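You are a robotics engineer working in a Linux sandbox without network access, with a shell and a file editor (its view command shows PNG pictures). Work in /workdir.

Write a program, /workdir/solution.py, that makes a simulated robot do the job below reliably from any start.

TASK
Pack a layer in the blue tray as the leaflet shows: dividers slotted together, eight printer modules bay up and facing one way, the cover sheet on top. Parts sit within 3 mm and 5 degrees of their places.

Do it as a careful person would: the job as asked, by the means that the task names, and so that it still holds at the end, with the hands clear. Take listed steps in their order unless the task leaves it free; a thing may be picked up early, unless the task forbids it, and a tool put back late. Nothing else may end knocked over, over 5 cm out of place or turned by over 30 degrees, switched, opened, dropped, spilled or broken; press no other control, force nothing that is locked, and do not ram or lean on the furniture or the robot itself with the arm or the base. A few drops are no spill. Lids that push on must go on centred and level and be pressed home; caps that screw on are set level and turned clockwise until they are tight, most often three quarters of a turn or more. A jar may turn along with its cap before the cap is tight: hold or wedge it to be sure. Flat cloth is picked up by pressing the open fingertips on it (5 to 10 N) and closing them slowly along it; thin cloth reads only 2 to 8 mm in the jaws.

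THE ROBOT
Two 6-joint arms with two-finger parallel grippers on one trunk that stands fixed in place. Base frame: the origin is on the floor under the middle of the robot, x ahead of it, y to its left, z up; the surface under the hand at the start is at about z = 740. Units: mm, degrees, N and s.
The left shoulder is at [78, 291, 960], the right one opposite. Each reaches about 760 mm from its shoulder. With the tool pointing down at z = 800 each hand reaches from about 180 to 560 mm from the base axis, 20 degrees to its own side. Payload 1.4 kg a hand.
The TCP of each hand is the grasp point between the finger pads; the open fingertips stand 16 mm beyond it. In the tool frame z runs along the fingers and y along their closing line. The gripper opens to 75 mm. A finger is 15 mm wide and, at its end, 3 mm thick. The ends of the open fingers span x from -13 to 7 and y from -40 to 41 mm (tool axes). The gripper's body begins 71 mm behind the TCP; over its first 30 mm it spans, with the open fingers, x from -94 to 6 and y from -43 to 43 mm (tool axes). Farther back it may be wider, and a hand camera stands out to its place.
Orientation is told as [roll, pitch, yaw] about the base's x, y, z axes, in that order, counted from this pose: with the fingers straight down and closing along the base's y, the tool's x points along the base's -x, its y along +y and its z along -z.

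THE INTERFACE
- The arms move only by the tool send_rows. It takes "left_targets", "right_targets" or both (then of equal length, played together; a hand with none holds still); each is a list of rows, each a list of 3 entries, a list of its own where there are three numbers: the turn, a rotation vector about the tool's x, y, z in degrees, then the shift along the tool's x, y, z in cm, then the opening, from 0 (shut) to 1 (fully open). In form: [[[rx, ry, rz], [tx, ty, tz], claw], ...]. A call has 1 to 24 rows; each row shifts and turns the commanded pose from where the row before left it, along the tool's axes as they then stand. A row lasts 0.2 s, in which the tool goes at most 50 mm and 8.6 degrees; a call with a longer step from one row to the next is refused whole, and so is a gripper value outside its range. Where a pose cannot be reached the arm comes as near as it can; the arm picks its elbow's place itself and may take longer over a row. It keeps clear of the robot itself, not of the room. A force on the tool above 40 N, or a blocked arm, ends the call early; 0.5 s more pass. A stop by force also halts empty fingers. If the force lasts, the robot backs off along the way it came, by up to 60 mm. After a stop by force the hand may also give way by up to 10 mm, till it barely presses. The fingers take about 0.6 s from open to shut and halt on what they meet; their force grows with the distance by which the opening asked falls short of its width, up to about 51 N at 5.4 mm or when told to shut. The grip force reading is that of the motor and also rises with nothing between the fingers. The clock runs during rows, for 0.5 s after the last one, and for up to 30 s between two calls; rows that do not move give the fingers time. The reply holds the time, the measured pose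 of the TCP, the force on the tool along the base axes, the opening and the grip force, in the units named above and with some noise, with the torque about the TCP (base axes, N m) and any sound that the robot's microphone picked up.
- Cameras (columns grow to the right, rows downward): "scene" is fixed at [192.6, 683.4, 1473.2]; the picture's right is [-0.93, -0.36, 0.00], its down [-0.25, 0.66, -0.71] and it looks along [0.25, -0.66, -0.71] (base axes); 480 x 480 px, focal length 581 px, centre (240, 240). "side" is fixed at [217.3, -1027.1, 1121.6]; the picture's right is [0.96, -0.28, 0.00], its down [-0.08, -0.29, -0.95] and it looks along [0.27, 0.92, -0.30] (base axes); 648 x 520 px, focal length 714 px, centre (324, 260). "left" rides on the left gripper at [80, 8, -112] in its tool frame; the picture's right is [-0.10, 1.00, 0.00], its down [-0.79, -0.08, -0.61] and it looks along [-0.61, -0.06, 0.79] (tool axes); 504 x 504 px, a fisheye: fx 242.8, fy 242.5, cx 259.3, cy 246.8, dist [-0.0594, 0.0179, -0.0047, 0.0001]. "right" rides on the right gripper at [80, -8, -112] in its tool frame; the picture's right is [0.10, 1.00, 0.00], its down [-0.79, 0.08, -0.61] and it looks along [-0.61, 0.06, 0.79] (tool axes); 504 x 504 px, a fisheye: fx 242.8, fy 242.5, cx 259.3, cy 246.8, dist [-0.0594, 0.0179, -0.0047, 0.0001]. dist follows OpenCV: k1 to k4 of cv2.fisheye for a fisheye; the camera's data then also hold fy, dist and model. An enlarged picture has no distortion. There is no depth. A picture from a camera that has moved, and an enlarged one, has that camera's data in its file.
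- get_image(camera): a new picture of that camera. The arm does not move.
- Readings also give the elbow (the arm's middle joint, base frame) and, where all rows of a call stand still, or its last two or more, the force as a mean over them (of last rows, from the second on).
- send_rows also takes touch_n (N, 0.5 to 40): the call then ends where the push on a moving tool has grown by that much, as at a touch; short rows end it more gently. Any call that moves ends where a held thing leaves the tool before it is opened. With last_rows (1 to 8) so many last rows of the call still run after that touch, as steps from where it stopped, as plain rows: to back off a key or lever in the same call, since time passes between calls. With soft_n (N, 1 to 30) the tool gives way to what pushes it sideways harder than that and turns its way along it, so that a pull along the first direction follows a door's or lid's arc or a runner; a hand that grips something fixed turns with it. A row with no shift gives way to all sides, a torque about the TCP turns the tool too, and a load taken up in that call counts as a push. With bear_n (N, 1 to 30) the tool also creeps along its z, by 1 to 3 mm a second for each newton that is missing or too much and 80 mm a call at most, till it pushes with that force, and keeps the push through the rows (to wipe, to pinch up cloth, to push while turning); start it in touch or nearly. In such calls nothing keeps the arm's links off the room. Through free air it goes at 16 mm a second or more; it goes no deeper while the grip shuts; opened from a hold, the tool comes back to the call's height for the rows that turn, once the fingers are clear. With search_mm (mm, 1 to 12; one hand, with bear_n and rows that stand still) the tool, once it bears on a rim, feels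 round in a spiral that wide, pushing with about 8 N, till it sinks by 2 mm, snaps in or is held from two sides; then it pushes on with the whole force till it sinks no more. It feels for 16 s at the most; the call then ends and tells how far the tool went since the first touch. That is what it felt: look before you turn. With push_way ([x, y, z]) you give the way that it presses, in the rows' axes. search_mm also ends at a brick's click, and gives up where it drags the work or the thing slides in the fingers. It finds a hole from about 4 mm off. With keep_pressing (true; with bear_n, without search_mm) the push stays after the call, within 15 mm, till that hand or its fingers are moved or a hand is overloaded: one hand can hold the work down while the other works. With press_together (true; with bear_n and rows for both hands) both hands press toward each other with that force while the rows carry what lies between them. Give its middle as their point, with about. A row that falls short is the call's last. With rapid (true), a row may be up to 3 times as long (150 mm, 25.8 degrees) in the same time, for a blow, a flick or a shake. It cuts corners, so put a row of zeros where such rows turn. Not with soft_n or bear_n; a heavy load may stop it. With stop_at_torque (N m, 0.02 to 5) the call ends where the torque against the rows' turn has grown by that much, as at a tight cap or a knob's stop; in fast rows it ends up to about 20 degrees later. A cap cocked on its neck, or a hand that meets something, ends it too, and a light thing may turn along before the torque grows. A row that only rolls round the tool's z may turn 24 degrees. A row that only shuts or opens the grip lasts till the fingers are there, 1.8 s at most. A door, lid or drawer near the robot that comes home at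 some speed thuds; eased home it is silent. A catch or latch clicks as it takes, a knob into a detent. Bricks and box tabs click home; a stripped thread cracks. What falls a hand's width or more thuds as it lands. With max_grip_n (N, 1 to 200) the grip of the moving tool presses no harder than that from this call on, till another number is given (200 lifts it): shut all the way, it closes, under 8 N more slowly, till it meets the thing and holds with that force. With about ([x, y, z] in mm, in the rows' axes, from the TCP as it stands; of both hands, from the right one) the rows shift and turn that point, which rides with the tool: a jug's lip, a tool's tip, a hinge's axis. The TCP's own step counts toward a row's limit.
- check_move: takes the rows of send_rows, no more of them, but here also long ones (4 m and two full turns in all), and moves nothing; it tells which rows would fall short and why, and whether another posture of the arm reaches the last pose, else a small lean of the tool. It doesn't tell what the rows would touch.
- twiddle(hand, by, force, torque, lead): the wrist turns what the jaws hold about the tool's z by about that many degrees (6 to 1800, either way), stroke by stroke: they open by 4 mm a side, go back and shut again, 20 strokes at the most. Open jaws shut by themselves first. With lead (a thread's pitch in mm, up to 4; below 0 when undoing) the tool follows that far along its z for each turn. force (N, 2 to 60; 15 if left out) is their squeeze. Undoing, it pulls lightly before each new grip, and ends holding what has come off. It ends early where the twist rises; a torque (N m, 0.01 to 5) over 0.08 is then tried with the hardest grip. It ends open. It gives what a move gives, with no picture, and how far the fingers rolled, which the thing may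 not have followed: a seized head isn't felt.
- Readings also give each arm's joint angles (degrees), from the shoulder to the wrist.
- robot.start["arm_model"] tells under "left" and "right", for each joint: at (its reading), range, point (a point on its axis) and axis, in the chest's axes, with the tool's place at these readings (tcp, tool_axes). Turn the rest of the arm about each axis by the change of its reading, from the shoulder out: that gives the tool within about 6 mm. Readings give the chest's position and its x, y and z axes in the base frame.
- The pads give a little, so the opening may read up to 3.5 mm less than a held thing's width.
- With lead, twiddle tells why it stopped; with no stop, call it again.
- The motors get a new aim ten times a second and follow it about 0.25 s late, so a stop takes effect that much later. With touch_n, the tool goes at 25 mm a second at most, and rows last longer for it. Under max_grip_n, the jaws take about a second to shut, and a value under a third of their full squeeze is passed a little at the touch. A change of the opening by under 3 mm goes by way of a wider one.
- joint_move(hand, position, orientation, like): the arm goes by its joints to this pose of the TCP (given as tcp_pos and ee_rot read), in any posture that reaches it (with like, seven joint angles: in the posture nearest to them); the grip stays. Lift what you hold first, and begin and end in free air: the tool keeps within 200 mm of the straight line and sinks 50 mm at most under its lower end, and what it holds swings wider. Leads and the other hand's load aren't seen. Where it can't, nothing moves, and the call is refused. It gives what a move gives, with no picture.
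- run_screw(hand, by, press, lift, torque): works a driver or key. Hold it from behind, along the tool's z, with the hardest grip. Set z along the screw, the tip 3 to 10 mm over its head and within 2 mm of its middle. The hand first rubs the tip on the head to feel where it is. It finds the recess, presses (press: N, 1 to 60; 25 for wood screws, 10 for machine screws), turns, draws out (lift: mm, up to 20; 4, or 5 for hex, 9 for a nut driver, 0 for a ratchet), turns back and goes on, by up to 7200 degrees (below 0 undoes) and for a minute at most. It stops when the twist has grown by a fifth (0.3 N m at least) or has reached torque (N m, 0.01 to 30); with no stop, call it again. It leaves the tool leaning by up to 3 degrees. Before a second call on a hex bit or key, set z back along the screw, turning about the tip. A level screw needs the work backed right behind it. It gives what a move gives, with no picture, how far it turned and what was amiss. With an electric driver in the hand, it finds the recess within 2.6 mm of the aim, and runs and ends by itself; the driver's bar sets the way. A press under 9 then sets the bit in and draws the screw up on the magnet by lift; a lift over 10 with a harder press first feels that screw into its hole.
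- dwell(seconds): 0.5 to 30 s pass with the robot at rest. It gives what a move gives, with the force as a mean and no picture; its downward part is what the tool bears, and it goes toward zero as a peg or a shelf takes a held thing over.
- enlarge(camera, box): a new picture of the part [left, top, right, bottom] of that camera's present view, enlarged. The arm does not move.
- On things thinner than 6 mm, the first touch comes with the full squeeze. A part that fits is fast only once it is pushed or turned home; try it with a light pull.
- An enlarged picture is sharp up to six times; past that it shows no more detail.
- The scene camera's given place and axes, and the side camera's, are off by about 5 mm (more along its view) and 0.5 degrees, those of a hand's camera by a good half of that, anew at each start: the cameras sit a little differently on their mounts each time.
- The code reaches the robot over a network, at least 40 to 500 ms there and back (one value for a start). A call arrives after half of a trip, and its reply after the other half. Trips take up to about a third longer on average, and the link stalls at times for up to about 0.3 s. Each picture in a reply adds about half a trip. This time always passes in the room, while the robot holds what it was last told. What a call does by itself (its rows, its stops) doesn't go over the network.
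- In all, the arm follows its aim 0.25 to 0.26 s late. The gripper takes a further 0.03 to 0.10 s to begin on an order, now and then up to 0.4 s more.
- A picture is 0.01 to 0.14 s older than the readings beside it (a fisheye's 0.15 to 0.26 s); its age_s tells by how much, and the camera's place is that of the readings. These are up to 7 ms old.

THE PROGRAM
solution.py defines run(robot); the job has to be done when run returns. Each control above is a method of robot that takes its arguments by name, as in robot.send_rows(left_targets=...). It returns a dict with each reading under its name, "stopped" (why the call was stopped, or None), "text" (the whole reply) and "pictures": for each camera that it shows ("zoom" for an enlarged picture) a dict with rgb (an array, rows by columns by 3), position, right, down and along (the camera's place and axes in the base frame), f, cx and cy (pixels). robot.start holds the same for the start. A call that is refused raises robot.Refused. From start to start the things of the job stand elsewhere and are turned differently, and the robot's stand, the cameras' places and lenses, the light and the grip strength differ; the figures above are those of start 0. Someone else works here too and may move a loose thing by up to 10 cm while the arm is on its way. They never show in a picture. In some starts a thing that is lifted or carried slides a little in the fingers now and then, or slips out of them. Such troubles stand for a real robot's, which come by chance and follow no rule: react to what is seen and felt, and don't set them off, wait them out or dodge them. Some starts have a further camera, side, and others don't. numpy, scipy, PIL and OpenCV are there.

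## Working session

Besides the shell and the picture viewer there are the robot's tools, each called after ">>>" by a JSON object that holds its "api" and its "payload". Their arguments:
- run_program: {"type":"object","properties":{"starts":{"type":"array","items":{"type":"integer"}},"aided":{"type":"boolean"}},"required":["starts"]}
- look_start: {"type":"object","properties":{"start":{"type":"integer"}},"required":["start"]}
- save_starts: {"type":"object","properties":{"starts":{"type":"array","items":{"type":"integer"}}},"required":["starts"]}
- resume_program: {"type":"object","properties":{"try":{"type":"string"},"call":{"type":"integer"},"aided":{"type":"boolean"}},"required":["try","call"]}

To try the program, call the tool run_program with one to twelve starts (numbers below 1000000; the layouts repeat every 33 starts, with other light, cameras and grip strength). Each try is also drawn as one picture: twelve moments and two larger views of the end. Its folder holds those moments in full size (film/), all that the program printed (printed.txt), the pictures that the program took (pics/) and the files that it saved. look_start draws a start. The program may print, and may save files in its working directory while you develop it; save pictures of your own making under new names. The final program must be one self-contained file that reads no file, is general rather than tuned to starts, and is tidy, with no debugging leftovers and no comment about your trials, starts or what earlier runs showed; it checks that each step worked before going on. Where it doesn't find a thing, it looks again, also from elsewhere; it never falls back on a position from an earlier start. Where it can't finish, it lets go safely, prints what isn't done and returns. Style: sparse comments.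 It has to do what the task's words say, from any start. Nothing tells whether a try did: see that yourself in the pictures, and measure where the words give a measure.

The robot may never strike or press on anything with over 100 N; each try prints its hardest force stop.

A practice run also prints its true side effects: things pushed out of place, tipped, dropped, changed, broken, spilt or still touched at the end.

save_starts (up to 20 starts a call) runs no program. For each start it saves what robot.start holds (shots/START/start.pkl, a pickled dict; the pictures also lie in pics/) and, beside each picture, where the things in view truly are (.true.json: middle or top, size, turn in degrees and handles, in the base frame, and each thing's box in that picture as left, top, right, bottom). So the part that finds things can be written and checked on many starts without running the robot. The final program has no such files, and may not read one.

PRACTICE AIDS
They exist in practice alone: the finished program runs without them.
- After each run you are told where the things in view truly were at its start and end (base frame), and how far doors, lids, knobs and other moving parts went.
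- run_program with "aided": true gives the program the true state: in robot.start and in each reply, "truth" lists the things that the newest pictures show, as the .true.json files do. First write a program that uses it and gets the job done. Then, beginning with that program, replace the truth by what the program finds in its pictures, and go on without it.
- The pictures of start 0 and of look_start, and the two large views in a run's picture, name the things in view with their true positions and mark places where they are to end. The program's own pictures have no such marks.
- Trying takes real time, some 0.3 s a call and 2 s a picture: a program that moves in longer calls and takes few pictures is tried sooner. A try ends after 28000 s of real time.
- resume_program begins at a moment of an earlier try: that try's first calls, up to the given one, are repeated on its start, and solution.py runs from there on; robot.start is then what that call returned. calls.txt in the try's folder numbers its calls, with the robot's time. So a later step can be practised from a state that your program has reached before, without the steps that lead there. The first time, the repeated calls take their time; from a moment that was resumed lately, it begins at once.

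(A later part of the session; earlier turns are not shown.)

View /workdir/runs/040_start460/film.png

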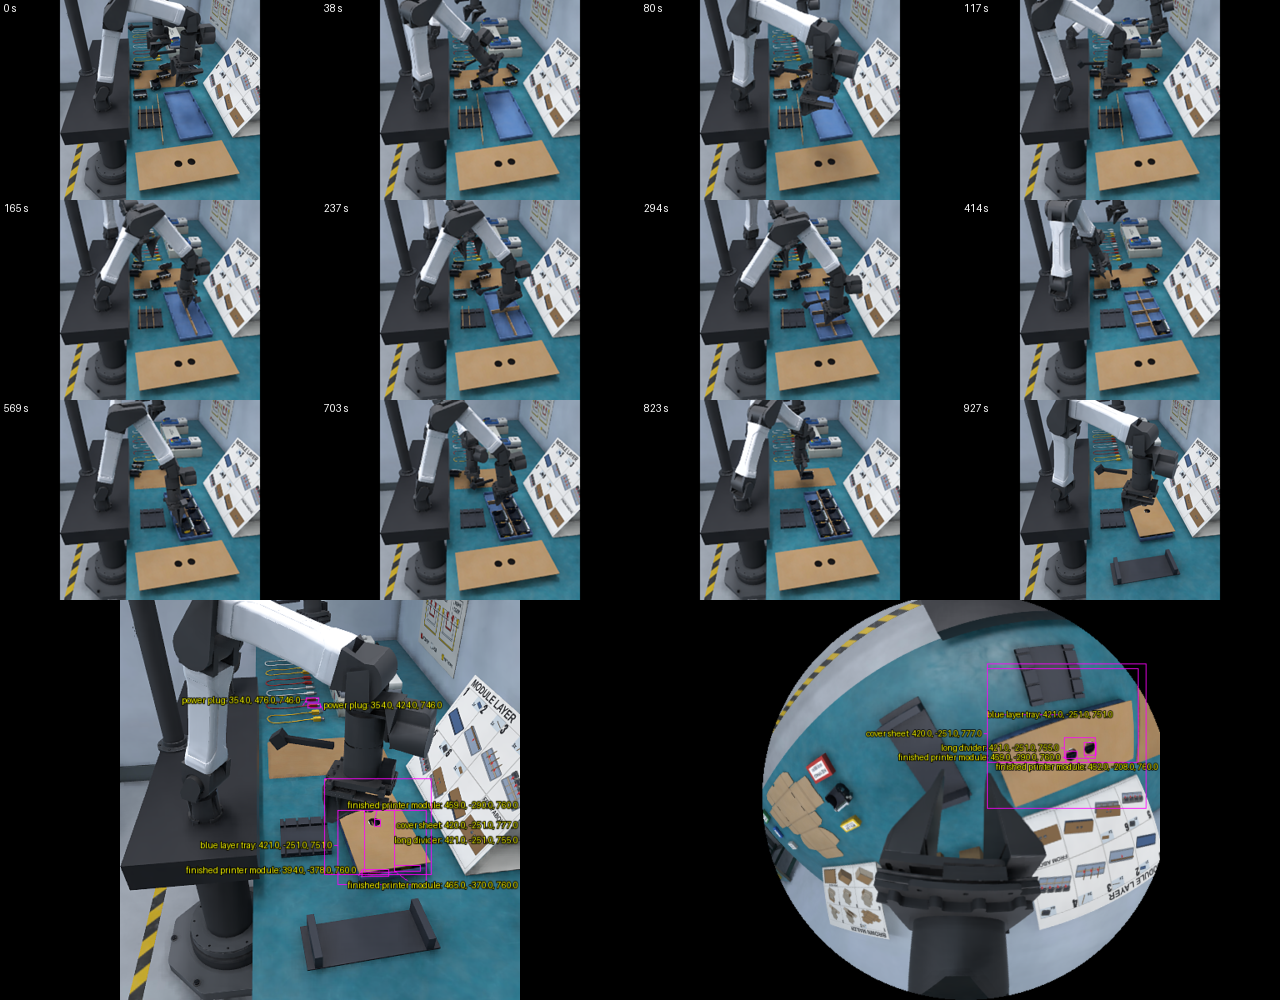

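```bash
cd /workdir && python - <<'EOF'
import numpy as np
rng=np.random.default_rng(0)
cells=np.array([(x,y) for y in(35,-35) for x in(123,41,-41,-123)])
def loc(X,t,a):
    c,s=np.cos(np.radians(a)),np.sin(np.radians(a));d=X-t[:,None]
    return np.stack([d[...,0]*c[:,None]+d[...,1]*s[:,None],-d[...,0]*s[:,None]+d[...,1]*c[:,None]],-1)
for line in open('dev/end040.txt'):
    s,rest=line.split(':')
    V=np.array([[float(x) for x in p.split()] for p in rest.split(',')]);N=200000
    W=V+rng.uniform(-.5,.5,(N,)+V.shape);a=W[:,0,2]-V[0,2]+V[0,2]%180-180
    L=loc(W[:,5:13,:2],W[:,0,:2],a)
    k=np.linalg.norm(L[0][:,None]-cells,axis=2).argmin(1)
    e=np.linalg.norm(L-cells[k],axis=2).max(1)
    print(s,'worst module over all roundings: %.1f .. %.1f mm, share under 3 mm %.2f'%(e.min(),e.max(),(e<3).mean()))
EOF
```

```text
423 worst module over all roundings: 1.1 .. 4.3 mm, share under 3 mm 0.78
456 worst module over all roundings: 1.2 .. 4.8 mm, share under 3 mm 0.57
432 worst module over all roundings: 1.1 .. 4.4 mm, share under 3 mm 0.78
434 worst module over all roundings: 1.3 .. 5.2 mm, share under 3 mm 0.46
435 worst module over all roundings: 0.8 .. 3.8 mm, share under 3 mm 0.96
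448 worst module over all roundings: 1.4 .. 4.3 mm, share under 3 mm 0.81
466 worst module over all roundings: 0.7 .. 3.5 mm, share under 3 mm 0.99
460 worst module over all roundings: 1.2 .. 5.2 mm, share under 3 mm 0.37
439 worst module over all roundings: 1.2 .. 4.3 mm, share under 3 mm 0.84
444 worst module over all roundings: 1.1 .. 4.2 mm, share under 3 mm 0.91
446 worst module over all roundings: 1.2 .. 4.0 mm, share under 3 mm 0.91
464 worst module over all roundings: 0.7 .. 3.0 mm, share under 3 mm 1.00
```

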